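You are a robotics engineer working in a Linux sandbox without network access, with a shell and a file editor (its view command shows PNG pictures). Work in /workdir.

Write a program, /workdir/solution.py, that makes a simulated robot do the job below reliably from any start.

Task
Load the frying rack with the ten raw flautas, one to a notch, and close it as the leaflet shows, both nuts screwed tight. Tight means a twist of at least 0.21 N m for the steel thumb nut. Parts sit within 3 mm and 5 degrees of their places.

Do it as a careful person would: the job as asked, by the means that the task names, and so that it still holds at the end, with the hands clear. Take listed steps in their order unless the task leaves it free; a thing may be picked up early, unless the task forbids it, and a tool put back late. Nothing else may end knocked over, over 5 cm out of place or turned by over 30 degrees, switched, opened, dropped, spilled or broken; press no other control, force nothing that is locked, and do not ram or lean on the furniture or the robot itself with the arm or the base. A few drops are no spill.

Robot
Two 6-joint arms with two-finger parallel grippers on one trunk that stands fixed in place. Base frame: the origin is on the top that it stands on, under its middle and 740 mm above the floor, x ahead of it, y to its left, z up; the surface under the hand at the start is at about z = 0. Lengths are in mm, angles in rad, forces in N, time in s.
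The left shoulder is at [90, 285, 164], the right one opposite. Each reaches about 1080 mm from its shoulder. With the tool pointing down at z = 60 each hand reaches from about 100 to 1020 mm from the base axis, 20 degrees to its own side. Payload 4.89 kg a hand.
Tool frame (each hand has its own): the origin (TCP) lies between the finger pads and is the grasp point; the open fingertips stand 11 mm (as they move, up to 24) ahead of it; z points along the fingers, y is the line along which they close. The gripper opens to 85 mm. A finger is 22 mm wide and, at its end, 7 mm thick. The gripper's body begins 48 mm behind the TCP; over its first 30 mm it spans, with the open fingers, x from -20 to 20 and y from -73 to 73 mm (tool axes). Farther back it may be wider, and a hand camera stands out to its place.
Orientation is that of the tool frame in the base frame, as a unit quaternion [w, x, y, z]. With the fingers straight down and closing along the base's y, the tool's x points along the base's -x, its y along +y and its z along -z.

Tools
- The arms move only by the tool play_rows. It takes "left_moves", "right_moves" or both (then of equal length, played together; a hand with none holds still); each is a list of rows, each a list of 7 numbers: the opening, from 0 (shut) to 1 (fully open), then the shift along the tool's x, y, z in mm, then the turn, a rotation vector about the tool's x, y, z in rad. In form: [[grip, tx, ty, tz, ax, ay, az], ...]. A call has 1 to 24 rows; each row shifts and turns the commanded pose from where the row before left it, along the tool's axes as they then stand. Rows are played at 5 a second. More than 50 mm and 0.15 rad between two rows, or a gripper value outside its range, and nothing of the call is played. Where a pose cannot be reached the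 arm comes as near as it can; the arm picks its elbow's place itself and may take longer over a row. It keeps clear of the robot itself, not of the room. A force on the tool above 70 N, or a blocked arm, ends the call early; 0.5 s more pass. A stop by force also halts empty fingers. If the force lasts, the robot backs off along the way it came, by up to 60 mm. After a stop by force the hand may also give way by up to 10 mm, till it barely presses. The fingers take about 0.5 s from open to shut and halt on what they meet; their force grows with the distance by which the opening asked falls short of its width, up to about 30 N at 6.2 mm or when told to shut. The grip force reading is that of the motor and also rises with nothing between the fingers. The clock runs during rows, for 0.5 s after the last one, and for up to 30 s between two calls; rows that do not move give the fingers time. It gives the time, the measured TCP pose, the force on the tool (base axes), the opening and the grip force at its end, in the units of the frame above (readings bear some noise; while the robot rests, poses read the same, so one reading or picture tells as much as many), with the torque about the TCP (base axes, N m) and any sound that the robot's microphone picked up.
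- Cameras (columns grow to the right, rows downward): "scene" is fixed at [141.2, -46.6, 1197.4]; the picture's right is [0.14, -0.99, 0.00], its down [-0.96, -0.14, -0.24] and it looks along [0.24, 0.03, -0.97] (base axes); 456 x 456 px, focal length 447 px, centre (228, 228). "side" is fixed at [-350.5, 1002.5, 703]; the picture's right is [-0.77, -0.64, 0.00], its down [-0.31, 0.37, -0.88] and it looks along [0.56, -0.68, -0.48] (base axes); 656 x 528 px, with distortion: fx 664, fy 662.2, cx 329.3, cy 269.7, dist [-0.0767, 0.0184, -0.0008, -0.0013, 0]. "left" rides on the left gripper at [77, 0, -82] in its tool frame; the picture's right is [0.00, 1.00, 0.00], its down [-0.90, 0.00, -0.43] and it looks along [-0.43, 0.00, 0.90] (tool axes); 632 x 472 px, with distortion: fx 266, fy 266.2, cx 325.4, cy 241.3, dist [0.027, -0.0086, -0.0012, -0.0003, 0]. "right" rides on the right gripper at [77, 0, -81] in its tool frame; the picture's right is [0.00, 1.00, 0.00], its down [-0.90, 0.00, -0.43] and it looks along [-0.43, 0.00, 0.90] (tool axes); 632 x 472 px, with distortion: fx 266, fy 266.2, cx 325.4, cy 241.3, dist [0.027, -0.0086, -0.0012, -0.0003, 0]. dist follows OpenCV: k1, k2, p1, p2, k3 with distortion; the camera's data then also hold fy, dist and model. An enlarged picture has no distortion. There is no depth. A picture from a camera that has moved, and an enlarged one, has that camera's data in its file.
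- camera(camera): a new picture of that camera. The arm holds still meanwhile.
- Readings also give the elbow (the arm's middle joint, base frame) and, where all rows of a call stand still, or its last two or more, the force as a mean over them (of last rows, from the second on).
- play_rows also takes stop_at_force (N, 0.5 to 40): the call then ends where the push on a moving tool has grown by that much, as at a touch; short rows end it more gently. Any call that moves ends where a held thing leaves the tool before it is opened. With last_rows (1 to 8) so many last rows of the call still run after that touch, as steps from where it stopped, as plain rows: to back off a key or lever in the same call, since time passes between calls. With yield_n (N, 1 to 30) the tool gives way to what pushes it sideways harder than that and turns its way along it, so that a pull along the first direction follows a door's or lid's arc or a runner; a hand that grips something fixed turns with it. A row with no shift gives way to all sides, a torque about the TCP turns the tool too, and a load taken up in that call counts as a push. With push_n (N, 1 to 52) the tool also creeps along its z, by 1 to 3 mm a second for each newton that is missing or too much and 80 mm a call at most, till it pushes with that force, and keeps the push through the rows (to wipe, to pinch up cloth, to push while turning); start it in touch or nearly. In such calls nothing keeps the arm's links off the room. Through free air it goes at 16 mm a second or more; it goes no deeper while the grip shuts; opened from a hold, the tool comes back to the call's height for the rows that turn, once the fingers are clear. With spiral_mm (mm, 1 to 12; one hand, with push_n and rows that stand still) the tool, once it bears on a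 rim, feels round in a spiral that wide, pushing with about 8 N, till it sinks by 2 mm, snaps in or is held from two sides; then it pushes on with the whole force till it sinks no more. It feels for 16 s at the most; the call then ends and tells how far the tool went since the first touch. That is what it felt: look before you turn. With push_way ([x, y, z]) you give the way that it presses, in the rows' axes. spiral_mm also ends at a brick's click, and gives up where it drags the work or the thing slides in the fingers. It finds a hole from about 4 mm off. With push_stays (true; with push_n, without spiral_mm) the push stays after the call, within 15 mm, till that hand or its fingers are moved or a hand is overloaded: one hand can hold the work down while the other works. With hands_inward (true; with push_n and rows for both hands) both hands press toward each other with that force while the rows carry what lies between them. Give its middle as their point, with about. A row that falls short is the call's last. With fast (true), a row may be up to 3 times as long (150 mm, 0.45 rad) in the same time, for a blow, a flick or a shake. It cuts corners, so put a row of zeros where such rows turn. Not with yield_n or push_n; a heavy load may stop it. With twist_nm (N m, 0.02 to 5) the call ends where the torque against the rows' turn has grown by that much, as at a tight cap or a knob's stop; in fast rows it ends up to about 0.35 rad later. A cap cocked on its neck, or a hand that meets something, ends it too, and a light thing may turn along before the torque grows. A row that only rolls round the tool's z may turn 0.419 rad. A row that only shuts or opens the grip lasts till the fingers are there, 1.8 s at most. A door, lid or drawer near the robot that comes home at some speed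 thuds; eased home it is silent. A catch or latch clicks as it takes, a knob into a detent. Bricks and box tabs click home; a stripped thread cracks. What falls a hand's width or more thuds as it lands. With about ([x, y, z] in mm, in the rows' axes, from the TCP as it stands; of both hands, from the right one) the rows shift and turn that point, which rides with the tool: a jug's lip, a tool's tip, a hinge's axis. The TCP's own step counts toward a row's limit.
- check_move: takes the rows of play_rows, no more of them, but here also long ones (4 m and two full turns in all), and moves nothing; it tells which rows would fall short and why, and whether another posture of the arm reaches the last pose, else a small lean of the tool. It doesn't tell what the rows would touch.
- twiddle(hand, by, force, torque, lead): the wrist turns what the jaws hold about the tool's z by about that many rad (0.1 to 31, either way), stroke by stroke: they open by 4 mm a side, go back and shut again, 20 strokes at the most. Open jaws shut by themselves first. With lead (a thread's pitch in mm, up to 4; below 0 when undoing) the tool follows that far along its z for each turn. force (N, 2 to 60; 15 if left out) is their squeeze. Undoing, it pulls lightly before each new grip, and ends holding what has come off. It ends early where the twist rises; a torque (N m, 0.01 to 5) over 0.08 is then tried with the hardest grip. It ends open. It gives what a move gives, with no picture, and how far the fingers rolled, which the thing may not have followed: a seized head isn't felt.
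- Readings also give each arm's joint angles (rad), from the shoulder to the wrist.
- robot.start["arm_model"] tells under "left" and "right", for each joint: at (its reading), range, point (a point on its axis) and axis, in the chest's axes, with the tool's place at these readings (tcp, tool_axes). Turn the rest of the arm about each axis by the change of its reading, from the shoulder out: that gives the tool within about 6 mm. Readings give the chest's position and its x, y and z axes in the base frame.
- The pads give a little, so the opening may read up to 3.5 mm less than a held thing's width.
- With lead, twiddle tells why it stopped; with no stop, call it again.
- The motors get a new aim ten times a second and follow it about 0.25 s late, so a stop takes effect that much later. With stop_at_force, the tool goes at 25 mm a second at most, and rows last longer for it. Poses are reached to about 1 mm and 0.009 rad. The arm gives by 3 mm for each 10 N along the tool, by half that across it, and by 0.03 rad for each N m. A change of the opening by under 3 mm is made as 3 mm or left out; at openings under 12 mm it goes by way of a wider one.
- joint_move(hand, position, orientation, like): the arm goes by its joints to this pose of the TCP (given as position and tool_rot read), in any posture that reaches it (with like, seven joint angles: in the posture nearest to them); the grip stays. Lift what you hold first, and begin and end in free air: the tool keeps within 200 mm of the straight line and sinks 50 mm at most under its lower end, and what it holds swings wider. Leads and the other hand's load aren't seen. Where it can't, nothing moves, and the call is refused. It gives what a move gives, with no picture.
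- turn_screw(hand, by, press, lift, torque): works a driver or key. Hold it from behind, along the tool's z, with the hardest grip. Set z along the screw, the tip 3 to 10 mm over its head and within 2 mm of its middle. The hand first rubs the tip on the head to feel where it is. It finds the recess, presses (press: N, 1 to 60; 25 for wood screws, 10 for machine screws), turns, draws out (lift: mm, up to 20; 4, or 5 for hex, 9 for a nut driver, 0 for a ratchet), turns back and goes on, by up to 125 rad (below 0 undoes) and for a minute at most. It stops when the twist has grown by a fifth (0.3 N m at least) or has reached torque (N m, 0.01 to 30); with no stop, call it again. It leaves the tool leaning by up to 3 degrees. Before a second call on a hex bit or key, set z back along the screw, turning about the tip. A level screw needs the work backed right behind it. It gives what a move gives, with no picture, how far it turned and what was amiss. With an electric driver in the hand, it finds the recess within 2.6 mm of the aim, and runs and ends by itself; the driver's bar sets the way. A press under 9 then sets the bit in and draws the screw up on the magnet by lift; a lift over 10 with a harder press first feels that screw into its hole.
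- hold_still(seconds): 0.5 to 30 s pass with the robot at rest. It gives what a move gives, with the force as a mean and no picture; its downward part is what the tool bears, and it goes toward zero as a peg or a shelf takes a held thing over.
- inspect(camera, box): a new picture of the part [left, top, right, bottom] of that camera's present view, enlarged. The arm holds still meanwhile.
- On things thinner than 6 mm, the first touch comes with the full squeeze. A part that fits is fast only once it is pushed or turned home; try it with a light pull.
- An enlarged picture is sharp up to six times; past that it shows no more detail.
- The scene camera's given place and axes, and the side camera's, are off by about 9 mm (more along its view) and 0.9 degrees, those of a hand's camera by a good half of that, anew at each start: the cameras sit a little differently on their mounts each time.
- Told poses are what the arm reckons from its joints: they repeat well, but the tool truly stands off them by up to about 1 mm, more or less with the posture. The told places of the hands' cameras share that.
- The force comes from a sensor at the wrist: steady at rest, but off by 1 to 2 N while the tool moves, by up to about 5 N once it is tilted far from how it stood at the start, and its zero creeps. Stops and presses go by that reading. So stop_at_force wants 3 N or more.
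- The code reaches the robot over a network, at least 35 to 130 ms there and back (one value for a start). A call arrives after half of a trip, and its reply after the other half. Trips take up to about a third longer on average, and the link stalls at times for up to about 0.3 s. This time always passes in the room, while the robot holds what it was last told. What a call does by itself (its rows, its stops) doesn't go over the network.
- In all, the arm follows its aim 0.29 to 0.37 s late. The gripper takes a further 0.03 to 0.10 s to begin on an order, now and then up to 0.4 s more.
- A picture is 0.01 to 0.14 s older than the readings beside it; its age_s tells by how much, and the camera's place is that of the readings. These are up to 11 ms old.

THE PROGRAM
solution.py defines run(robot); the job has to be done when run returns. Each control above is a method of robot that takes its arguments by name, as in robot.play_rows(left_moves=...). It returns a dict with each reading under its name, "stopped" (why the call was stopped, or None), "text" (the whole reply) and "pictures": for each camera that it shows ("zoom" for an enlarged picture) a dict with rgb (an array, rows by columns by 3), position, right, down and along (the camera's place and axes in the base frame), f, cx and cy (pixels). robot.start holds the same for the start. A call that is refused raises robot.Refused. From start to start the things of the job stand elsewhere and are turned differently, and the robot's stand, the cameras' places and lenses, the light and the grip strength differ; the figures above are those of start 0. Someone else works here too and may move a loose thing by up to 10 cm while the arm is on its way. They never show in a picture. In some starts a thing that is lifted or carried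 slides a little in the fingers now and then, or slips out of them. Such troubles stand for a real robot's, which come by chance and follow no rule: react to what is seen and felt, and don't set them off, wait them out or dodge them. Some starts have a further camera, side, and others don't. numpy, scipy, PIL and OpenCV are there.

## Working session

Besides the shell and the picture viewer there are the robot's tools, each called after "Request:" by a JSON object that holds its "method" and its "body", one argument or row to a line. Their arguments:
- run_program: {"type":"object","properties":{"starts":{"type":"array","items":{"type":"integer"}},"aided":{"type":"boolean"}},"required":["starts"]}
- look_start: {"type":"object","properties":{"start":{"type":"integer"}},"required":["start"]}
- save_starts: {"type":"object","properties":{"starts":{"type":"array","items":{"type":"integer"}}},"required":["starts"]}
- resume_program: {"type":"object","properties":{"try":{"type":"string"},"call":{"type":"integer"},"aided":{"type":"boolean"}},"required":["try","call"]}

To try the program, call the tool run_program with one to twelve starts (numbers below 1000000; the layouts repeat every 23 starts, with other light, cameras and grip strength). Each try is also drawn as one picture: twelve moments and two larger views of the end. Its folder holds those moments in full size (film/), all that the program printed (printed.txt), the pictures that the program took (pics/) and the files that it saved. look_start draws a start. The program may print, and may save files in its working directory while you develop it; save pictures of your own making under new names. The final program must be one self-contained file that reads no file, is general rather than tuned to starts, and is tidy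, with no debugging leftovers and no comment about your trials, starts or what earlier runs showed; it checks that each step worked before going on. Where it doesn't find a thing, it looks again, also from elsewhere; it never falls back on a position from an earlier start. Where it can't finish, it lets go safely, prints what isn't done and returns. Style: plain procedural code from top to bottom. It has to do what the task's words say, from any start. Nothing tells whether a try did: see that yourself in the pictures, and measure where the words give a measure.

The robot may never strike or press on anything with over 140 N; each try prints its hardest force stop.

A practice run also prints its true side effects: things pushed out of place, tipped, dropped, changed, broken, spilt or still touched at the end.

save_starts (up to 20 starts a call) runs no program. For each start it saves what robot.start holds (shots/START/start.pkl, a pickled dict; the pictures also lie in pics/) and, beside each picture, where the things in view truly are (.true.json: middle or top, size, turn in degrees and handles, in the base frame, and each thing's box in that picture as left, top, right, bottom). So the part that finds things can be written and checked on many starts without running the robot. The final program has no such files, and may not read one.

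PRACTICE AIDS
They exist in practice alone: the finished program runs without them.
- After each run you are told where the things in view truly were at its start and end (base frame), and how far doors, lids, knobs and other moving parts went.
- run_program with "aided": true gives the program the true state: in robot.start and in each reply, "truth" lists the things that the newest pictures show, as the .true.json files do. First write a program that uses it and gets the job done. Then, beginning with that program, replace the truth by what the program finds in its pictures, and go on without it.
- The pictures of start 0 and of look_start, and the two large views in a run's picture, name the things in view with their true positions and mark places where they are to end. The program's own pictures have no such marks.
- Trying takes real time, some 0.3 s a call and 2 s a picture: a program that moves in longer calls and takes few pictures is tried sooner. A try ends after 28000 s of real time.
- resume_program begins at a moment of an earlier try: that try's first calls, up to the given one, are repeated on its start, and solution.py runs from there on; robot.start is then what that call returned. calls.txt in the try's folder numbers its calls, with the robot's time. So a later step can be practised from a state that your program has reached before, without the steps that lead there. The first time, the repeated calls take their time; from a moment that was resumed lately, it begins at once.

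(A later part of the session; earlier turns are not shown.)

```bash
cd /workdir && cat src/c_arms.py
```

```text
# ---------------------------------------------------------------- the arms
SIDE = {"right": 1.0, "left": -1.0}
FULL_OPENING = 85.0
WRIST_TO_TCP, WRIST_OUT, WRIST_SIDE = 242.0, 100.0, 133.5
CAMERA = shift(77, 0, -82) @ turn(y=-0.444) @ turn(z=np.pi / 2)  # as told, in the tool's frame
TABLE = box(-500, 1500, -1500, 1500, -100, 0)
BACK_WALL = dict(box(0, 400, -1500, 1500, -300, 900), frame=shift(515) @ turn(y=0.47) @ shift(200, 0, 300))
CAMERA_POLE = box(-200, 55, -110, 110, 0, 1200)
RACK_ROOM = box(60, 600, -350, 400, 0, POST_TOP)


def call(name, **arguments):
    try:
        reply = getattr(S["robot"], name)(**arguments)
    except S["robot"].Refused as refusal:
        raise Setback("%s was refused: %s" % (name, refusal))
    if "left_position" in reply:
        S["reading"] = reply
    if S["held"]:
        S["held"]["frame"] = tool() @ S["held"]["in hand"]
    return reply


def reading(name):
    """A reading of the hand that is at work."""
    return np.array(S["reading"][S["hand"] + "_" + name], float)


def tool():
    return shift(*reading("position")) @ turn(*Rotation.from_quat(np.roll(reading("tool_rot"), -1)).as_rotvec())


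def shoulder():
    return S["shoulders"][S["hand"]]


def posture(T):
    """The arm's swing and the wrist's roll at a tool frame, and the wrist's joints; None where it can't get there."""
    mirror = np.array([1, SIDE[S["hand"]], 1])
    along, across = T[:3, 2] * mirror, T[:3, 1] * mirror * mirror[1]
    wrist = (T[:3, 3] - shoulder()) * mirror - WRIST_TO_TCP * along
    if norm(wrist[:2]) < WRIST_SIDE + 25:
        return None
    swing = np.arctan2(wrist[1], wrist[0]) - np.arcsin(WRIST_SIDE / norm(wrist[:2]))
    side = np.array([-np.sin(swing), np.cos(swing), 0])
    axis = unit(np.cross(along, side))
    zero = unit(side - along * (side @ along))
    roll = np.arctan2(np.cross(zero, across) @ along, zero @ across)
    joints = np.array([wrist, wrist - WRIST_OUT * axis, wrist - WRIST_OUT * axis - WRIST_SIDE * side])
    if abs(roll) > 2.95 or not 145 < norm(joints[2]) < 800:
        return None
    return swing, roll, shoulder() + joints * mirror


def fingertip(width):
    return np.interp(width, [20, 26, 38, 60, 85], [24, 23.4, 22, 18.5, 11])


def fingers(width):
    """The gripper as far as its camera sees it, in the tool's frame."""
    tip, y = fingertip(width), width / 2
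    steps = [(11, y, y + 7, tip - 7, tip), (11, y, y + 13.5, tip - 28, tip - 7), (11, y, y + 19, tip - 37, tip - 28),
             (20, 7, y + 30, tip - 48, tip - 37), (20, 7, y / 2 + 46, -40, tip - 48), (20, 7, y / 4 + 62, -75, -40)]
    return [box(-x, x, s * y0, s * y1, z0, z1) for x, y0, y1, z0, z1 in steps for s in (-1, 1)]


def skin(solids, step):
    """Points all over the surface of solids."""
    points = []
    for solid in solids:
        half = solid["half"]
        p = np.stack(np.meshgrid(*[np.linspace(-h, h, int(2 * h / step) + 2) for h in half]), -1).reshape(-1, 3)
        p = p[(abs(p) > half - 0.01).any(1)]
        if solid["round"]:
            p[:, :2] = unit(p[:, :2]) * abs(p[:, :2]).max(1)[:, None]
        points.append(apply(solid["frame"], p))
    return np.concatenate(points)


@functools.lru_cache(None)
def hand_skin(width):
    palm = [box(-30, 30, -40, 40, -95, -48)]
    body = [rod(np.eye(4), 42, -200, -95), box(62, 102, -22, 22, -112, -77), box(30, 80, -16, 16, -126, -100)]
    return np.concatenate([skin(fingers(width)[:6], 4), skin(fingers(width)[6:] + palm, 6), skin(body, 11)])


@functools.lru_cache(None)
def kind_skin(kind):
    return skin(SHAPES[kind], 5 if kind in ("spacer", "nut", "flauta") else 9)


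def part_skin(part):
    return apply(part["frame"], kind_skin(part["kind"]))


def gap(points, solids, most=30.0):
    """The least distance between points and solids, up to most."""
    tree = cKDTree(points) if len(solids) > 12 else None
    for solid in solids:
        near = points
        if tree and norm(solid["half"]) < 200:
            near = points[tree.query_ball_point(solid["frame"][:3, 3], max(norm(solid["half"]) + most, 0))]
        if len(near):
            most = min(most, distance(solid, near).min())
    return most


def obstacles(*left_out):
    """The solids of all that the hand may hit, the table first."""
    feet = [dict(rod(shift(x, y), 68, 0, 230), own=True) for x, y, _ in S["shoulders"].values()]
    return [TABLE, BACK_WALL, CAMERA_POLE] + feet + solids_but(S["held"], *left_out)


def clearance(T, width, solids, loaded=False):
    """How far the hand, its wrist and maybe its load keep from solids at a tool frame; below 0 if they hit or the
    arm can't get there."""
    arm, points = posture(T), hand_skin(round(width))
    if arm is None:
        return -99.0
    if loaded and S["held"]:
        points = np.concatenate([points, apply(S["held"]["in hand"], kind_skin(S["held"]["kind"]))])
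    return min(gap(apply(T, points), solids), gap(arm[2], [s for s in solids if "own" not in s], 92.0) - 62)


def path(start, end, step):
    """Tool frames along a straight way that bends round the arm's own foot and keeps the wrist from winding up."""
    def frame(share):
        p = a + share * (b - a)
        p[:2] *= max(1.0, min(norm(a[:2]), norm(b[:2])) / norm(p[:2]))
        return shift(*shoulder() + p) @ turn(*lean0 + share * (lean1 - lean0)) @ turn(z=yaw0 + share * swing) @ DOWN

    def longest_step(n):
        frames = [frame(i / n) for i in range(n + 1)]
        steps = [inverse(T) @ after for T, after in zip(frames, frames[1:])]
        return max(max(norm(T[:3, 3]), 320 * norm(rotvec(T))) for T in steps)

    (lean0, yaw0), (lean1, yaw1) = lean_and_yaw(start), lean_and_yaw(end)
    arms = posture(start), posture(end)
    about = SIDE[S["hand"]] * (arms[1][0] - arms[0][0] - arms[1][1] + arms[0][1]) if all(arms) else 0.0
    swing = about + wrap(yaw1 - yaw0 - about)
    a, b = start[:3, 3] - shoulder(), end[:3, 3] - shoulder()
    n = int(np.ceil(24 * longest_step(24) / step - 0.01))
    while 24 < n < 1000 and longest_step(n) > 1.05 * step:
        n += n // 4
    return [frame(i / n) for i in range(1, n + 1)]


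def route(stations, step):
    stations = [aim()] + list(stations)
    return [frame for a, b in zip(stations, stations[1:]) for frame in path(a, b, step)]


def aim():
    """The tool frame that the arm was last told to take; the one that it reads strays a little from it."""
    return S["aim"].setdefault(S["hand"], tool())


def reckon(share):
    """Brings the aim nearer to the reading by a share, or onto it where the two can't belong together."""
    error = inverse(aim()) @ tool()
    if norm(error[:3, 3]) > 2.2 or norm(rotvec(error)) > 0.02:
        share = 1.0
    S["aim"][S["hand"]] = aim() @ shift(*share * error[:3, 3]) @ turn(*share * rotvec(error))


def rows_for(frames):
    steps = [inverse(a) @ b for a, b in zip([aim()] + frames, frames)]
    grip = S["opening"][S["hand"]] / FULL_OPENING
    return [[grip, *map(float, step[:3, 3]), *map(float, rotvec(step))] for step in steps]


def play(frames, **options):
    """Moves the hand through frames, one to a row. Gives whether a force stopped it."""
    frames, stopped = frames + (frames[-1:] or [aim()]), False
    while frames and not stopped:
        batch, frames = frames[:24], frames[24:]
        way = unit(batch[-1][:3, 3] - aim()[:3, 3])
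        reply = call("play_rows", **{S["hand"] + "_moves": rows_for(batch)}, **options)
        stopped, short = bool(reply["stopped"]), tool()[:3, 3] - batch[-1][:3, 3]
        S["aim"][S["hand"]] = shift(*way * (way @ short)) @ batch[-1] if stopped else batch[-1]
        if stopped:
            reckon(0.0)
        elif norm(short) > 7 or any("out of reach" in key for key in reply):
            reckon(1.0)
            raise Setback("the arm can't get where it was sent")
    if S["held"] and not holds(S["held"]):
        raise Setback("the %s left the fingers" % S["held"]["kind"])
    return stopped


def move(*stations):
    """Moves the hand through free air, straight from station to station."""
    for _ in range(2):
        if play(route(stations, 30.0 if S["held"] else 44.0)):
            raise Setback("the hand was stopped on its way")
        reckon(0.4)
        if norm(tool()[:3, 3] - stations[-1][:3, 3]) < 3:
            return
        stations = stations[-1:]
    raise Setback("the hand didn't get where it was sent")


def raised(T, z):
    return shift(z=max(z - T[2, 3], 0)) @ T


def passes(*stations):
    """Whether the arm, with the fingers as they now stand, gets through these tool frames clear of the robot itself."""
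    frames = route(stations, 100.0)
    frames = frames[::-(len(frames) // 24 + 1)][::-1]
    return not frames or not any(
        "fall short" in key for key in call("check_move", **{S["hand"] + "_moves": rows_for(frames)}))


def reachable(*stations):
    """Whether the hand gets to these tool frames by a high way."""
    return passes(raised(aim(), 230), raised(stations[0], 230), *stations)


def travel(goal):
    """Moves the hand to a tool frame by the lowest way that is clear, wherever the rack may have got to."""
    start, solids, tight = aim(), obstacles() + [RACK_ROOM], []
    open_air = pointing([400, -300 * SIDE[S["hand"]], 330], 0)
    heights = [z for z in range(70, 440, 20) if z > min(start[2, 3], goal[2, 3], 420) - 20]
    for z, via in [(z, []) for z in heights] + [(230, [open_air])]:
        way, least = [raised(start, z), *via, raised(goal, z)], 30.0
        for T in way[:1] + [T for a, b in zip(way, way[1:]) for T in path(a, b, 35.0)]:
            least = min(least, clearance(T, S["opening"][S["hand"]], solids, loaded=True))
            if least < 0:
                break
        if least <= 15:
            tight.append((least + z / 1000, way))
        elif passes(*way, goal):
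            return move(*way, goal)
    for _, way in sorted(tight, key=lambda entry: -entry[0]):
        if way[0][2, 3] > 200 and passes(*way, goal):
            return move(*way, goal)
    raise Setback("the hand has no clear way")


def feel(goal, force, step=5.0):
    """Moves the hand to a tool frame close by, in short steps. Gives whether it met something with that force."""
    return play(route([goal], step), stop_at_force=force)


def set_opening(width):
    S["opening"][S["hand"]] = float(width)
    call("play_rows", **{S["hand"] + "_moves": [[width / FULL_OPENING, 0, 0, 0, 0, 0, 0]] * 2})


def park(wide=False):
    """Takes the hand aside; wide swings the whole arm out of the other one's way."""
    side = SIDE[S["hand"]]
    goal = pointing([190, -820 * side, 350], -1.3 * side) if wide else pointing([430, -480 * side, 330], 0)
    if norm(tool()[:3, 3] - goal[:3, 3]) > 10:
        travel(goal)


def use(hand, wide=False):
    """Puts a hand to work, with the other one out of its way."""
    S["hand"] = "left" if hand == "right" else "right"
    park(wide)
    S["hand"] = hand
```

```bash
cd /workdir && cat src/f_job.py | head -420
```

```text
# ---------------------------------------------------------------- taking things
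WIDTH = {"flauta": 23.2, "spacer": 22, "nut": 27, "tier": 14, "grid": 44.4, "handle": 18}  # between the pads
SPARE = {"flauta": 14, "spacer": 16, "nut": 15, "tier": 16, "grid": 10, "handle": 22}  # more opening to come near it
RELEASE = {"flauta": 5, "spacer": 8, "nut": 9, "tier": 10, "grid": 8, "handle": 16}  # more opening to let it go
GIVE = {  # how far a part may slide and turn between the pads
    "flauta": (6, 0, 0.8, 0, 0.012, 0), "spacer": (4, 0, 3.5, 0, 0.1, 0), "nut": (4, 0, 3.5, 0, 0.1, 0),
    "tier": (4, 0, 3.5, 0, 0.1, 0), "grid": (4, 0, 3.5, 0.03, 0.1, 0), "handle": (0.7, 0, 3.5, 0.08, 0.004, 0)}
GRIPS = {  # cost, where the fingertips are along the part, across it and up it, and the hand's pitch
    "flauta": [(0, 20, 0, -4, 0.26), (1, 20, 0, -3, 0.5), (2, 0, 0, -5, 0), (7, 0, 0, -2.5, 0), (8, 34, 0, -4, 0.26),
               (8, -30, 0, -5, 0), (11, 30, 0, -2.5, 0), (12, 52, 0, -3, 0), (13, 52, 0, -3, -0.4)]
    + [(14 + 2 * z + x / 15, x, 0, z, 0) for z in (0, 1.5, 3) for x in (0, 30)],
    "tier": [(abs(x) / 6 + 0.7 * (z + 3) + 20 * abs(pitch), x, 0, z, pitch)
             for x, z, pitch in itertools.product((0, -25, 25, -45, 45), (-3, 1.5, 4), (0, -0.3, 0.3))],
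    "grid": [(3 * abs(n) + 0.7 * (z + 3) + 20 * abs(pitch), x, n * ROD_PITCH, z, pitch)
             for x, n, z, pitch in itertools.product((-22.5, 22.5), range(-2, 3), (-3, 1, 2.4), (0, -0.3, 0.3))],
    "handle": [(abs(x) / 5 + 0.4 * (z + 14) + 20 * abs(pitch), x, 0, z, pitch)
               for x, z, pitch in itertools.product((0, -20, 20), (-10, -3), (0, -0.3, 0.3))]}
SOFT_GRIP = 21.7  # the opening that holds a flauta without denting it
PITCHES = (-0.73, 1.02)  # between which the hand keeps off the table


def holds(part):
    if part["kind"] == "flauta":
        return reading("grip_force") > 1.5 or reading("width") > S["opening"][S["hand"]] + 1
    return abs(reading("width") - part["width"]) < 4.5


def shut_on(part):
    """Shuts the fingers on a part. A flauta is thinner from some sides; the opening is made to suit it."""
    set_opening(SOFT_GRIP if part["kind"] == "flauta" else 0)
    while part["kind"] == "flauta" and reading("grip_force") < 3 and S["opening"][S["hand"]] > SOFT_GRIP - 2:
        opening = S["opening"][S["hand"]] - (5 - reading("grip_force")) / 4.5
        set_opening(opening + 6)
        set_opening(opening)


def upright_pitch(axis):
    """The hand's pitch at which a spacer or nut stands upright, by its axis in the tool's frame."""
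    return np.arctan2(axis[0], -axis[2])


def detour(kind, axis):
    """The cost of the leaning and the new grips that follow once a spacer or nut is held with this axis."""
    pitch = wrap(upright_pitch(axis), np.pi if kind == "spacer" else 2 * np.pi)
    if PITCHES[0] < pitch < PITCHES[1]:
        return 0 if abs(pitch) < 0.03 else 1 + abs(pitch) + (kind == "nut")
    return 5 if PITCHES[0] - np.pi / 2 < pitch < PITCHES[1] + np.pi / 2 else 12


def small_grips(part):
    """Ways to take a spacer or nut: from any side if it stands; if it lies, across its axis or else by its ends."""
    def fingertips(tip, yaw):
        T, lowest = pointing(tip, yaw, pitch), floor + 2.5 + 11 * abs(np.sin(pitch))
        return T @ shift(x=max(lowest - tip[2], 0) / T[2, 0]) if stands and pitch else raised(T, lowest)

    kind, middle, axis = part["kind"], place_of(part), part["frame"][:3, 2]
    width, floor, stands = WIDTH[kind], part_skin(part)[:, 2].min(), abs(axis[2]) > 0.98
    yaws = np.arange(24) * np.pi / 12 if stands else np.arctan2(axis[1], axis[0]) + np.array([0, np.pi])
    for yaw, pitch in itertools.product(yaws, (0, 0.3, 0.5, 0.7, 0.9, 1, -0.3, -0.5, -0.66)):
        hand = pointing(middle, yaw, pitch)[:3, :3]
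        cost = abs(pitch) + detour(kind, axis @ hand)
        if stands:
            yield cost, fingertips(middle + [0, 0, 3 if kind == "spacer" else -3], yaw), width
            continue
        yield cost, fingertips(middle + 5 * hand[:, 2], yaw), width
        for aside, roll, depth in itertools.product((-11, 0, 11), (-0.45, 0, 0.45), (4, 1)):
            tips = fingertips(middle + aside * axis + depth * hand[:, 2], yaw)
            cost = abs(pitch) + abs(roll) + abs(aside) / 7 + 13 - depth
            yield cost, nudged(tips, part["frame"], [0, 0, 0, 0, 0, roll]), width
        centre, length = (middle, 30) if kind == "spacer" else (middle - 4 * axis, 20)
        for rise in (0, 4, 7) if abs(axis[2]) < 0.2 else ():
            yield abs(pitch) + 8 + rise, fingertips(centre + [0, 0, rise], yaw + np.pi / 2), length


def grips(part):
    """Ways to take a part: their cost, the tool frame as shifted to the fingertips, and the width between the pads.
    Flautas and the handle's bar are round, so the hand may roll about them."""
    kind, frame, rolls = part["kind"], part["frame"], [(0, 0)]
    if kind in SMALL:
        return list(small_grips(part))
    rolled = roll_of(frame)
    if kind == "flauta":
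        rolls = [(12 * abs(roll), roll - rolled) for roll in (0, -0.4, 0.4)]
    if kind == "handle":
        frame, rolls = frame @ shift(z=BAR), [(12 * abs(roll - rolled), roll - rolled) for roll in (0, -0.2, 0.2)]
    angles = np.array([0, np.pi]) + (np.pi / 2 if kind == "grid" else 0)
    return [(cost + more, frame @ turn(x=roll) @ turn(z=angle) @ pointing(tips, 0, pitch), WIDTH[kind])
            for cost, *tips, pitch in GRIPS[kind] for more, roll in rolls for angle in angles]


def effort(T):
    """How awkward a tool frame is for the working arm."""
    arm = posture(T)
    return 99.0 if arm is None else 0.12 * arm[1] ** 2 + norm(T[:2, 3] - shoulder()[:2]) / 700


def best_first(options, room):
    """Goes through options that begin with their cost, the cheapest first. The function room gives an option's
    clearance; a small one adds to its cost, and none rules it out."""
    waiting, options = [], sorted((option for option in options if option[0] < 50), key=lambda option: option[0])
    for option in options + [(np.inf,)]:
        waiting.sort(key=lambda entry: entry[0])
        while waiting and waiting[0][0] <= option[0]:
            yield waiting.pop(0)[1]
        free = room(option) if option[0] < np.inf else 0
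        if free > 1:
            waiting.append((option[0] + 4 / min(free, 10) - 0.4, option))


def hands_for(parts):
    """Puts the hands to work in turn, first the one that suits these parts."""
    sides = np.array([place_of(part)[1] for part in parts])
    left_first = sides.max() > -100 if parts[0]["kind"] == "flauta" else sides.mean() > 150
    for hand in ("left", "right") if left_first else ("right", "left"):
        use(hand, wide=max(sides * SIDE[hand]) > 200)
        yield hand


def way_in(frames, opening, solids):
    """The least clearance of the empty hand at these tool frames and on its way to the first of them."""
    free = np.inf
    for T in frames + [frames[0] @ shift(z=-back) for back in (25, 60, 130)]:
        free = min(free, clearance(T, opening, solids)) if free > 1 else free
    return free


def choose_grip(parts):
    """The part to take, the tool frame to take it with and its width there, with a hand opened for it; or None.
    The more setbacks a step has had, the more chance has a say, so that the same grip isn't tried over and over."""
    random = np.random.default_rng(S["setbacks"])
    for hand in hands_for(parts):
        options = []
        for part in parts:
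            for (cost, tips, width), tight in itertools.product(grips(part), (False, True)):
                grip = raised(tips, 2.2 + 11 * abs(tips[2, 0])) @ shift(z=-fingertip(width))
                cost += effort(grip) + 2 * part.get("failures", 0) + 5 * tight
                cost += random.uniform(0, 3 * np.clip(S["setbacks"] - 1, 0, 4))
                options.append((cost, part, grip, width, width + (5.5 if tight else SPARE[part["kind"]])))
        for _, part, grip, width, opening in itertools.islice(
                best_first(options, lambda option: way_in([option[2]], option[4], obstacles(option[1]))), 150):
            if abs(opening - S["opening"][hand]) > 0.1:
                set_opening(opening)
            if reachable(*(grip @ shift(z=z) for z in (-130, -60, 6))):
                return part, grip, width
    return None


def drag(part):
    """Draws a part out of a spot that is too tight for the fingers, with their shut tips pressed lightly on its top."""
    points = part_skin(part)
    middle = points[norm((points - place_of(part))[:, :2]) < 20]
    top, things = np.append(place_of(part)[:2], middle[:, 2].max()), obstacles(part)[1:]
    ways = [30 * np.array([np.cos(angle), np.sin(angle), 0]) for angle in np.arange(12) * np.pi / 6]
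    ways = [way for way in ways if min(gap(points + share * way + [0, 0, 3], things) for share in (0.3, 0.6, 1)) > -1]
    forget(part)
    for _ in hands_for([part]):
        options, solids = [], obstacles()
        for way, yaw, pitch in itertools.product(ways, np.arange(8) * np.pi / 4, (0, 0.4, 0.8)):
            T = pointing(top + [0, 0, 11 * np.sin(pitch)], yaw, pitch) @ shift(x=-11 * bool(pitch), z=-fingertip(0))
            room = gap((top + 2 * way)[None], things, 60)
            options.append((effort(T) + 2 * pitch - room / 8, T, way))
        set_opening(0)
        for _, T, way in itertools.islice(
                best_first(options, lambda option: way_in([option[1], shift(*option[2]) @ option[1]], 0, solids)), 60):
            if reachable(T @ shift(z=-130), T, shift(*way) @ T):
                travel(T @ shift(z=-60))
                if not feel(shift(z=5) @ T, 4) and feel(shift(z=-4) @ T, 3, step=0.6):
                    feel(shift(*way) @ aim(), 10, step=2.5)
                return


def take(parts):
    """Takes the handiest of these parts."""
    choice, kind = choose_grip(parts), parts[0]["kind"]
    if not choice or choice[0].get("failures", 0) > 2:
        drag(choice[0] if choice else parts[0])
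        raise Setback("the fingers had no room round a " + kind)
    part, grip, width = choice
    on_part, pictures = inverse(part["frame"]) @ grip, []
    part.update(failures=part.get("failures", 0) + 1, width=width, tries=0)
    part.pop("bound for", None)
    travel(grip @ shift(z=-130))
    for back, slack in ((130, 4.0), (45, 1.5)):
        if pictures and feel(grip @ shift(z=-back), 5):
            raise Setback("the hand met something above the " + kind)
        pictures.append(shoot(part_skin(part), 35 if kind in SMALL else 18))
        if not refit(part, pictures, slack):
            forget(part)
            raise Setback("the %s isn't where it was" % kind)
        grip = part["frame"] @ on_part
    move(grip @ shift(z=-40))
    if feel(grip @ shift(z=4 * (kind == "handle")), 4, step=3.5) and (inverse(grip) @ tool())[2, 3] < -2.5:
        raise Setback("the fingers met something beside the " + kind)
    opening = S["opening"][S["hand"]]
    shut_on(part)
    if not holds(part):
        set_opening(opening)
        raise Setback("the fingers missed the " + kind)
    in_hand = inverse(on_part)
    in_hand[[0, 2], 3] = apply(inverse(tool()), place_of(part))[[0, 2]]
    if kind in SMALL and width == WIDTH[kind]:
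        axis = in_hand[:3, 2] * (-1 if kind == "spacer" and in_hand[2, 2] > 0 else 1)
        in_hand = shift(in_hand[0, 3], 0, in_hand[2, 3]) @ turn(y=np.arctan2(axis[0], axis[2]))
    if kind == "flauta":
        in_hand = in_hand @ turn(x=np.arctan(in_hand[1, 2] / in_hand[1, 1]))
    part["taken from"] = part["frame"]
    part["in hand"], S["held"] = in_hand, part
    lifted = shift(z=0 if kind in SMALL else 12) @ aim()
    move(lifted, lifted @ shift(z=-100 if kind in SMALL else -40))


def look_in_hand(picture):
    """Sees whether the held part has slid between the fingers, and where to. Of a flauta only the half before the
    fingers shows well, and only its slide along itself matters."""
    part = S["held"]
    kind, about, covers = part["kind"], tool() @ shift(z=fingertip(part["width"]) - 6), []
    if kind == "flauta":
        about, covers = part["frame"], [dict(box(-50, 50, -30, 30, -60, 60), frame=about @ shift(x=-55))]
    give, play_in_grip = np.array(GIVE[kind]), np.array([0, 0.15, 0, 0.002, 0, 0.002])
    kept = fit(part, [picture], 0.1 * give + play_in_grip, about, covers)
    slid = fit(dict(part, frame=shift(z=-give[2]) @ part["frame"]), [picture], give + play_in_grip, about, covers)
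    found = slid if slid["likeness"] > kept["likeness"] + 0.1 else kept
    if found["likeness"] > 0.25:
        part.update({"frame": found["frame"], "in hand": inverse(tool()) @ found["frame"]})
    return found["likeness"] > 0.25


def let_go():
    set_opening(S["held"]["width"] + RELEASE[S["held"]["kind"]])
    S["held"] = None


# ---------------------------------------------------------------- putting things down
THREAD_START = 8.0  # how far above its seat a nut begins to bite
SEAM = 89.5  # the height on the posts at which the thread ends and parts may catch
PITCH_OF_THREAD, TWIST = 1.25, 0.32  # mm a turn, and N m: half as much again as counts as tight


def free_spots(part):
    """Tool frames, with their costs, that put the held spacer or nut on the table as nearly upright as can be."""
    in_hand, things = part["in hand"], obstacles()[1:]
    upright = upright_pitch(in_hand[:3, 2])
    pitch = next(p for p in upright + np.array([0, 1, -1, 2, -2]) * np.pi / 2 if PITCHES[0] < p < PITCHES[1])
    for x, y in itertools.product(range(200, 480, 25), range(-510, 60, 25)):
        spot = np.array([x, y, 10.0])
        free = gap(spot[None], things, 110)
        for yaw in np.arange(8) * np.pi / 4 if free > 30 else ():
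            T = pointing([0, 0, 0], yaw, pitch)
            lowest = apply(T @ in_hand, kind_skin(part["kind"]))[:, 2].min()
            T = shift(*np.array([x, y, -lowest]) - apply(T, in_hand[:3, 3]) * [1, 1, 0]) @ T
            yield effort(T) + norm(spot - [330, -200, 10]) / 250 + 120 / free, T


def handy(part, solids):
    """Whether a spacer or nut is so placed that the hand has ample room for one of the best grips on it."""
    ways = grips(part)
    least = min(cost for cost, _, _ in ways)
    frames = (tips @ shift(z=-fingertip(width)) for cost, tips, width in ways if cost < least + 0.2)
    return any(way_in([T], WIDTH[part["kind"]] + SPARE[part["kind"]], solids) > 8 and effort(T) < 1.2 for T in frames)


def tipped(roll):
    """How the handle's frame moves as it is tipped over a long edge of its plate."""
    return nudged(np.eye(4), shift(y=-12.5 * np.sign(roll)), [0, 0, 0, roll, 0, 0])


def handle_spots(part):
    """Tool frames, with their costs, that stand the held handle on the table or the tray. One that was taken lying is
    put down a little tipped, and falls back on its plate."""
    ground, yaws = [TABLE] + solids_of(parts_of("tray")), np.arange(16) * np.pi / 8
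    for x, y, z, yaw in itertools.product(range(200, 480, 30), range(-480, 60, 30), (0, 8, 20), yaws):
        frame = flat(x, y, z, yaw)
        feet = apply(frame, [[along, across, 0] for along in (-85, 85) for across in (-12, 12)])
        if abs(np.min([distance(solid, feet) for solid in ground], 0)).max() < 3:
            for roll in (0, -0.15, 0.15):
                T = frame @ tipped(roll) @ inverse(part["in hand"])
                yield effort(T) + 6 * norm(lean_and_yaw(T)[0]) ** 2 + np.hypot(x - 350, y + 250) / 100, T


def home_spots(part):
    """Tool frames, with their costs, that put the held flauta, tier or grid where one of its kind has lain."""
    for frame in [home["frame"] for home in S["homes"] if home["kind"] == part["kind"]] + [part["taken from"]]:
        cost = 5 * (norm((frame - part["taken from"])[:3, 3]) < 20) + 25 * (frame is part["taken from"])
        for angle in (0, np.pi):
            T = frame @ turn(z=angle) @ inverse(part["in hand"])
            yield cost + effort(T) + 6 * norm(lean_and_yaw(T)[0]) ** 2, T


def set_down():
    """Puts the held part down for a new grip."""
    def room(option):
        T, width = option[1], part["width"] + RELEASE[kind]
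        if kind not in SMALL:
            return clearance(shift(z=6) @ T, width, [TABLE] + things, True)
        free = min(5 * clearance(T, width, [TABLE]), clearance(T, width, things, True) - 12)
        return free if free > 1 and handy(dict(part, frame=T @ part["in hand"]), things) else 0

    part, things = S["held"], obstacles()[1:]
    kind = part["kind"]
    look_in_hand(shoot(part_skin(part), 35))
    spots_for = free_spots if kind in SMALL else handle_spots if kind == "handle" else home_spots
    for _, goal in itertools.islice(best_first(spots_for(part), room), 60):
        if reachable(shift(z=60) @ goal, goal, goal @ shift(z=-70)):
            travel(shift(z=60) @ goal)
            if not feel(shift(z=6) @ goal, 4):
                feel(shift(z=-4) @ goal, 3, step=1.0)
            let_go()
            T = part["frame"]
            if kind in SMALL:
                axis = T[:3, 2] * ([0, 0, 1] if abs(T[2, 2]) > 0.7 else [1, 1, 0])
                T[:3, :3] = Rotation.align_vectors([axis], [T[:3, 2]])[0].as_matrix() @ T[:3, :3]
            if kind == "handle" and abs(roll_of(T)) < 0.3:
                T = T @ inverse(tipped(roll_of(T)))
            part.update(frame=T, failures=-2, askew=False)
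            move(aim() @ shift(z=-70))
            return
    raise GiveUp("there is no free spot for the " + kind)


def choose_seat(seat):
    """The turn of the held part on its seat that suits the arm best, and how far above the seat it is let go."""
    def room(option):
        width, strokes = WIDTH[kind] + RELEASE[kind], (0.8, -0.8) if kind == "nut" else ()
        free = clearance(option[1], width, solids) + (1 if kind == "flauta" else 0)
        way = [shift(z=z) @ option[1] for z in (15, 40, 80)] + [option[1] @ turn(z=angle) for angle in strokes]
        return min([free] + [clearance(T, width, solids) + 2 for T in way if free > 1])

    part = S["held"]
    kind, solids, options = part["kind"], obstacles(), []
    angles = np.arange(0, 6.28, np.pi / 12 if kind in SMALL else np.pi)
    for angle, drop in itertools.product(angles, range(0, 24, 2) if kind == "spacer" else [0]):
        goal = shift(z=drop) @ S["rack"]["frame"] @ seat @ turn(z=angle) @ inverse(part["in hand"])
        if norm(lean_and_yaw(goal)[0]) < (0.05 if kind == "nut" else 1.1):
            options.append((effort(goal) + drop / 10, goal, seat @ turn(z=angle), drop))
    for _, goal, turned, drop in itertools.islice(best_first(options, room), 30):
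        if reachable(shift(z=120) @ goal, goal):
            return turned, drop
    return None


def over_seat(part, seat, rise, aside=(0.0, 0.0)):
    """The tool frame that has the part so far above its seat, and aside along x and y."""
    return shift(*aside, rise) @ S["rack"]["frame"] @ seat @ inverse(part["in hand"])


def height_over(seat):
    return place_of(S["held"])[2] - apply(S["rack"]["frame"], seat[:3, 3])[2]


def slide_down(seat, rises, rest):
    """Lowers the held part along the posts, through these rises, till it bears at about the rise rest. Where it
    catches, it is rubbed to and fro under a light push, each time along another line."""
    def bears():
        return reading("force")[2] - hanging[2] > 2

    part, hanging, aside, strokes = S["held"], reading("force"), np.zeros(2), 0
    for rise in rises:
        while feel(over_seat(part, seat, rise, aside), 3, step=2.0) or bears():
            caught, first = height_over(seat), strokes
            while strokes == first or bears():
                strokes += 1
                near_enough = 0 if strokes < 5 else 6 if strokes < 13 else 25 if part["kind"] == "spacer" else 12
                if caught < rest + near_enough:
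                    return
                if strokes > 16:
                    raise Setback("the %s catches on a post" % part["kind"])
                way = (1.7 + 0.1 * strokes) * np.array([np.cos(2.4 * strokes), np.sin(2.4 * strokes)])
                play([over_seat(part, seat, caught - 1.5, aside + np.sin(phase) * way)
                      for phase in np.arange(11) * np.pi / 5])
            aside += 0.12 * (reading("force") - hanging)[:2]
    if rises[-1] > rest:
        feel(over_seat(part, seat, rest - 3, aside), 3, step=1.0)


def put_in(seat, drop):
    """Lowers the held part onto its seat in the rack, or to drop above it, and lets it go."""
    part = S["held"]
    kind, underside = part["kind"], apply(seat, kind_skin(part["kind"]))[:, 2].min()
    high, low = POST_TOP + 40 - underside, 24 if kind == "flauta" else POST_TOP + 10 - underside
    part["tries"] += 1
    part["bound for"] = seat
    travel(over_seat(part, seat, high))
    for rise, slack, margin in ((high, 2.0, 90), (low, 0.8, 50)):
        if rise == low and feel(over_seat(part, seat, low), 4):
            raise Setback("the %s met something above the rack" % kind)
        picture = shoot(part_skin(part), margin)
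        follow_rack(picture, slack, kind != "flauta")
        if not look_in_hand(picture) and rise == low:
            raise Setback("the %s doesn't show between the fingers" % kind)
    S["rack is"] = "known"
    move(over_seat(part, seat, low - 3))
    if kind == "flauta":
        feel(over_seat(part, seat, 0), 3, step=2.0)
        if height_over(seat) > 9:
            raise Setback("the flauta didn't go into its notch")
    else:
        rest = THREAD_START if kind == "nut" else drop
        last = rest if drop > 3 else rest + 4
        stops = np.array([POST_TOP - 2, POST_TOP - 6, SEAM + 3, SEAM - 1.5, SEAM - 5]) - underside
        slide_down(seat, [*stops[stops > last + 1], last], rest)
    if kind != "nut":
        let_go()
    S["held"] = None
    count_as_seated(part)
    if kind != "nut":
        move(over_seat(part, seat, max(low + 25, 70)))


def count_as_seated(part):
    """Takes a part to be on the seat that it was bound for, till a look tells otherwise."""
    seat = part.pop("bound for")
    part.update(seat=seat, frame=S["rack"]["frame"] @ seat, placings=part.get("placings", 0) + 1, askew=False)
    if part["kind"] != "nut":
        S["to confirm"] = [other for other in parts_of(part["kind"]) if "seat" in other and (
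            other is part or part["kind"] == "flauta" and abs(other["seat"][2, 3] - seat[2, 3]) < 1)]


def confirm():
    """Sees that the parts just placed sit on their seats, from up to three sides; one that doesn't is loose again."""
    kind = S["to confirm"][0]["kind"]
```

```bash
cd /workdir && sed -n 418,640p src/f_job.py
```

```text
def confirm():
    """Sees that the parts just placed sit on their seats, from up to three sides; one that doesn't is loose again."""
    kind = S["to confirm"][0]["kind"]
    points = np.concatenate([part_skin(part) for part in S["to confirm"]])
    for twist in (None, 0.0, 0.9):
        picture = shoot(points, 50) if twist is None else look_at(points.mean(0), 280, 130, twist)
        if picture:
            follow_rack(picture, 1.5, False)
            slack = 1.5 if twist is None else 3.5
            found = [fitted(part, [picture], slack, solids_but(part)) for part in S["to confirm"]]
            astray = [(part, seen) for part, seen in zip(S["to confirm"], found) if not sits(part, seen)]
            S["to confirm"] = [part for part, _ in astray]
        if not S["to confirm"]:
            return
    S["to confirm"] = []
    for part, seen in astray:
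        del part["seat"]
        part.update(frame=seen["frame"], askew=True)
        if seen["likeness"] < LEAST_LIKENESS[kind] - 0.1:
            forget(part)
    raise Setback("a %s isn't on its seat" % kind)


def sits(part, seen):
    """Whether a part is seen where it counts as seated. Notches and posts leave it play in one direction at most."""
    along, across, up = abs((inverse(part["frame"]) @ seen["frame"])[:3, 3])
    return (seen["likeness"] > LEAST_LIKENESS[part["kind"]] - 0.2 and along < 1.8 + 0.6 * part["placings"]
            and across < 5 and up < 3.5)


def twiddle(by):
    """Turns the nut between the fingers by so many rad, or till it is tight. Gives whether the twist got there."""
    reply = call("twiddle", hand=S["hand"], by=by, force=15, torque=TWIST, lead=np.copysign(PITCH_OF_THREAD, by))
    S["opening"][S["hand"]], S["aim"][S["hand"]] = float(reading("width")), tool()
    return "torque" in (reply["stopped"] or "")


def screw_on(nut):
    """Gives the nut that was last put on a post some turns. It is tight once the twist is reached on its seat."""
    if "rise" in nut:
        over = over_seat(nut, nut["seat"], 70)
        if norm(tool()[:3, 3] - over[:3, 3]) > 15:
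            travel(over)
        set_opening(WIDTH["nut"] + SPARE["nut"])
        picture = shoot(part_skin(nut), 60)
        follow_rack(picture, 1.0, True)
        lifted = dict(nut, frame=shift(z=nut["rise"]) @ nut["frame"])
        seen = fit(lifted, [picture], [0.7, 0.7, 2.5, 0, 0, 0], others=solids_but(nut))
        if seen["likeness"] < 0.35:
            forget(nut)
            raise Setback("the nut isn't on its post")
        nut["rise"] = place_of(seen)[2] - place_of(nut)[2]
        if nut["stopped"] and nut["rise"] < 2.5:
            nut["tight"] = True
            return
        grip = seen["frame"] @ inverse(nut["in hand"])
        move(shift(z=25) @ grip)
        if feel(grip, 4, step=3.5):
            raise Setback("the fingers met something beside the nut")
        if nut["stopped"]:
            twiddle(-6)
    nut.update(rise=nut.get("rise", THREAD_START), stopped=False)
    before = tool()[2, 3]
    nut["stopped"] = twiddle(25)
    nut["rise"] = max(nut["rise"] + tool()[2, 3] - before, 0)
    move(over_seat(nut, nut["seat"], 70))


# ---------------------------------------------------------------- the job

def leaflet():
    """What goes into the rack, in its order: the kind of each part and its seat in the rack's frame. The notches are
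    filled from the right, so that no flauta is carried over the others."""
    def flautas(z):
        return [("flauta", flat(x, 0, z, np.pi / 2)) for x in NOTCHES[::1 if S["rack"]["frame"][1, 0] > 0 else -1]]

    def pair(kind, z):
        return [(kind, shift(x, 0, z)) for x in (-POST, POST)]

    return (flautas(25.5) + pair("spacer", 28.5) + [("tier", shift(z=43.5))] + flautas(63.5) + pair("spacer", 66.5)
            + [("grid", shift(z=81.5)), ("handle", shift(z=89.5))] + pair("nut", 108.5))


def steps_left():
    done = [part["seat"][:3, 3] for part in S["parts"] if "seat" in part and part.get("tight", part["kind"] != "nut")]
    return [(kind, seat) for kind, seat in leaflet() if not any(norm(seat[:3, 3] - place) < 1 for place in done)]


def work_on(kind, seat):
    """Does what comes next on the way to getting a part of this kind onto its seat."""
    if S["rack is"] == "lost":
        if S["held"] and kind in PLATES:
            set_down()
        find_rack()
    if S["to confirm"]:
        return confirm()
    for nut in parts_of("nut"):
        if "seat" in nut and not nut.get("tight"):
            return screw_on(nut)
    if not S["held"]:
        if kind in S["to seek"] or not loose(kind):
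            search(SMALL if kind in SMALL else PLATES if kind in PLATES else [kind], [kind], True)
        if not loose(kind):
            raise GiveUp("no %s is to be found" % kind)
        in_the_way = [part for part in loose(kind) if distance(SHAPES["base"][0], apply(
            inverse(S["rack"]["frame"]), part_skin(part) * [1, 1, 0])).min() < 8]
        take(in_the_way or loose(kind))
    choice = S["held"]["tries"] < 3 and choose_seat(seat)
    if choice:
        put_in(*choice)
    else:
        set_down()


def back_off():
    """Takes the hand out of whatever it was doing. A part that was lost right over its seat may well be on it."""
    part = S["held"]
    over_it = part and "bound for" in part and norm((S["rack"]["frame"] @ part["bound for"] - part["frame"])[:2, 3]) < 6
    if part and not holds(part):
        S["held"] = None
        if over_it:
            part.update(rise=THREAD_START, stopped=False)
            count_as_seated(part)
        else:
            forget(part)
    elif part and part["tries"] == 2:
        S["rack is"] = "lost"
    ways_out = [raised(aim(), 190), aim() @ shift(z=-70)][::1 if over_it else -1] if aim()[2, 3] < 190 else []
    for T in itertools.islice(filter(passes, ways_out), 1):
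        play(route([T], 15.0))


def set_up(robot):
    start = robot.start
    rack = dict(kind="base", frame=shift(340, 20))
    S.update(robot=robot, reading=start, hand="right", held=None, parts=[], rack=rack, aim={}, floor={},
             opening={hand: FULL_OPENING for hand in SIDE}, mount={hand: np.eye(4) for hand in SIDE},
             shoulders={hand: np.add(start["arm_model"][hand]["point"][0], start["chest position"]) for hand in SIDE})
    S["to confirm"], S["to seek"], S["rack is"] = [], set(), "lost"
    S["lens"] = {hand: start["pictures"][hand] for hand in SIDE}
    S["last seen"] = {kind: np.array([380.0, -330] if kind not in SMALL else [190.0, -330]) for kind in COUNT}
    S["last seen"]["flauta"] = np.array([360.0, 290])


def survey():
    """Calibrates both cameras and finds all parts."""
    use("right")
    find_rack()
    if missing("base"):
        S["parts"].append(S["rack"])
    calibrate()
    search(PLATES, PLATES, False)
    find_under(loose(*PLATES), "tray")
    search(SMALL, SMALL, False)
    use("left")
    calibrate()
    search(["flauta"], ["flauta"], False)
    find_under(loose("flauta"), "board")
    S["homes"] = [dict(part) for part in loose("flauta", *PLATES)]
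    S["rack is"] = "known"


def load_and_close():
    attempts, setbacks, troubled = [], [], False
    while steps_left():
        step = len(steps_left())
        attempts.append(step)
        S["setbacks"] = setbacks.count(step)
        if attempts.count(step) > 20:
            raise GiveUp("a %s wouldn't go into its place" % steps_left()[0][0])
        try:
            if troubled:
                back_off()
            troubled = False
            if "homes" not in S:
                survey()
            work_on(*steps_left()[0])
        except Setback as setback:
            print("Trying again:", setback)
            setbacks.append(step)
            troubled = True


def stand_clear():
    """Puts down what is still held and takes both hands aside."""
    try:
        back_off()
        if S["held"]:
            set_down()
        use("left")
        use("right")
    except (GiveUp, Setback) as why:
        print("The hands aren't clear:", why)


def run(robot):
    set_up(robot)
    try:
        load_and_close()
        print("The rack is loaded and closed, and both nuts are tight.")
    except GiveUp as why:
        print("Stopped, as %s. Not yet in place: %s." % (why, ", ".join(kind for kind, _ in steps_left())))
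    stand_clear()
```

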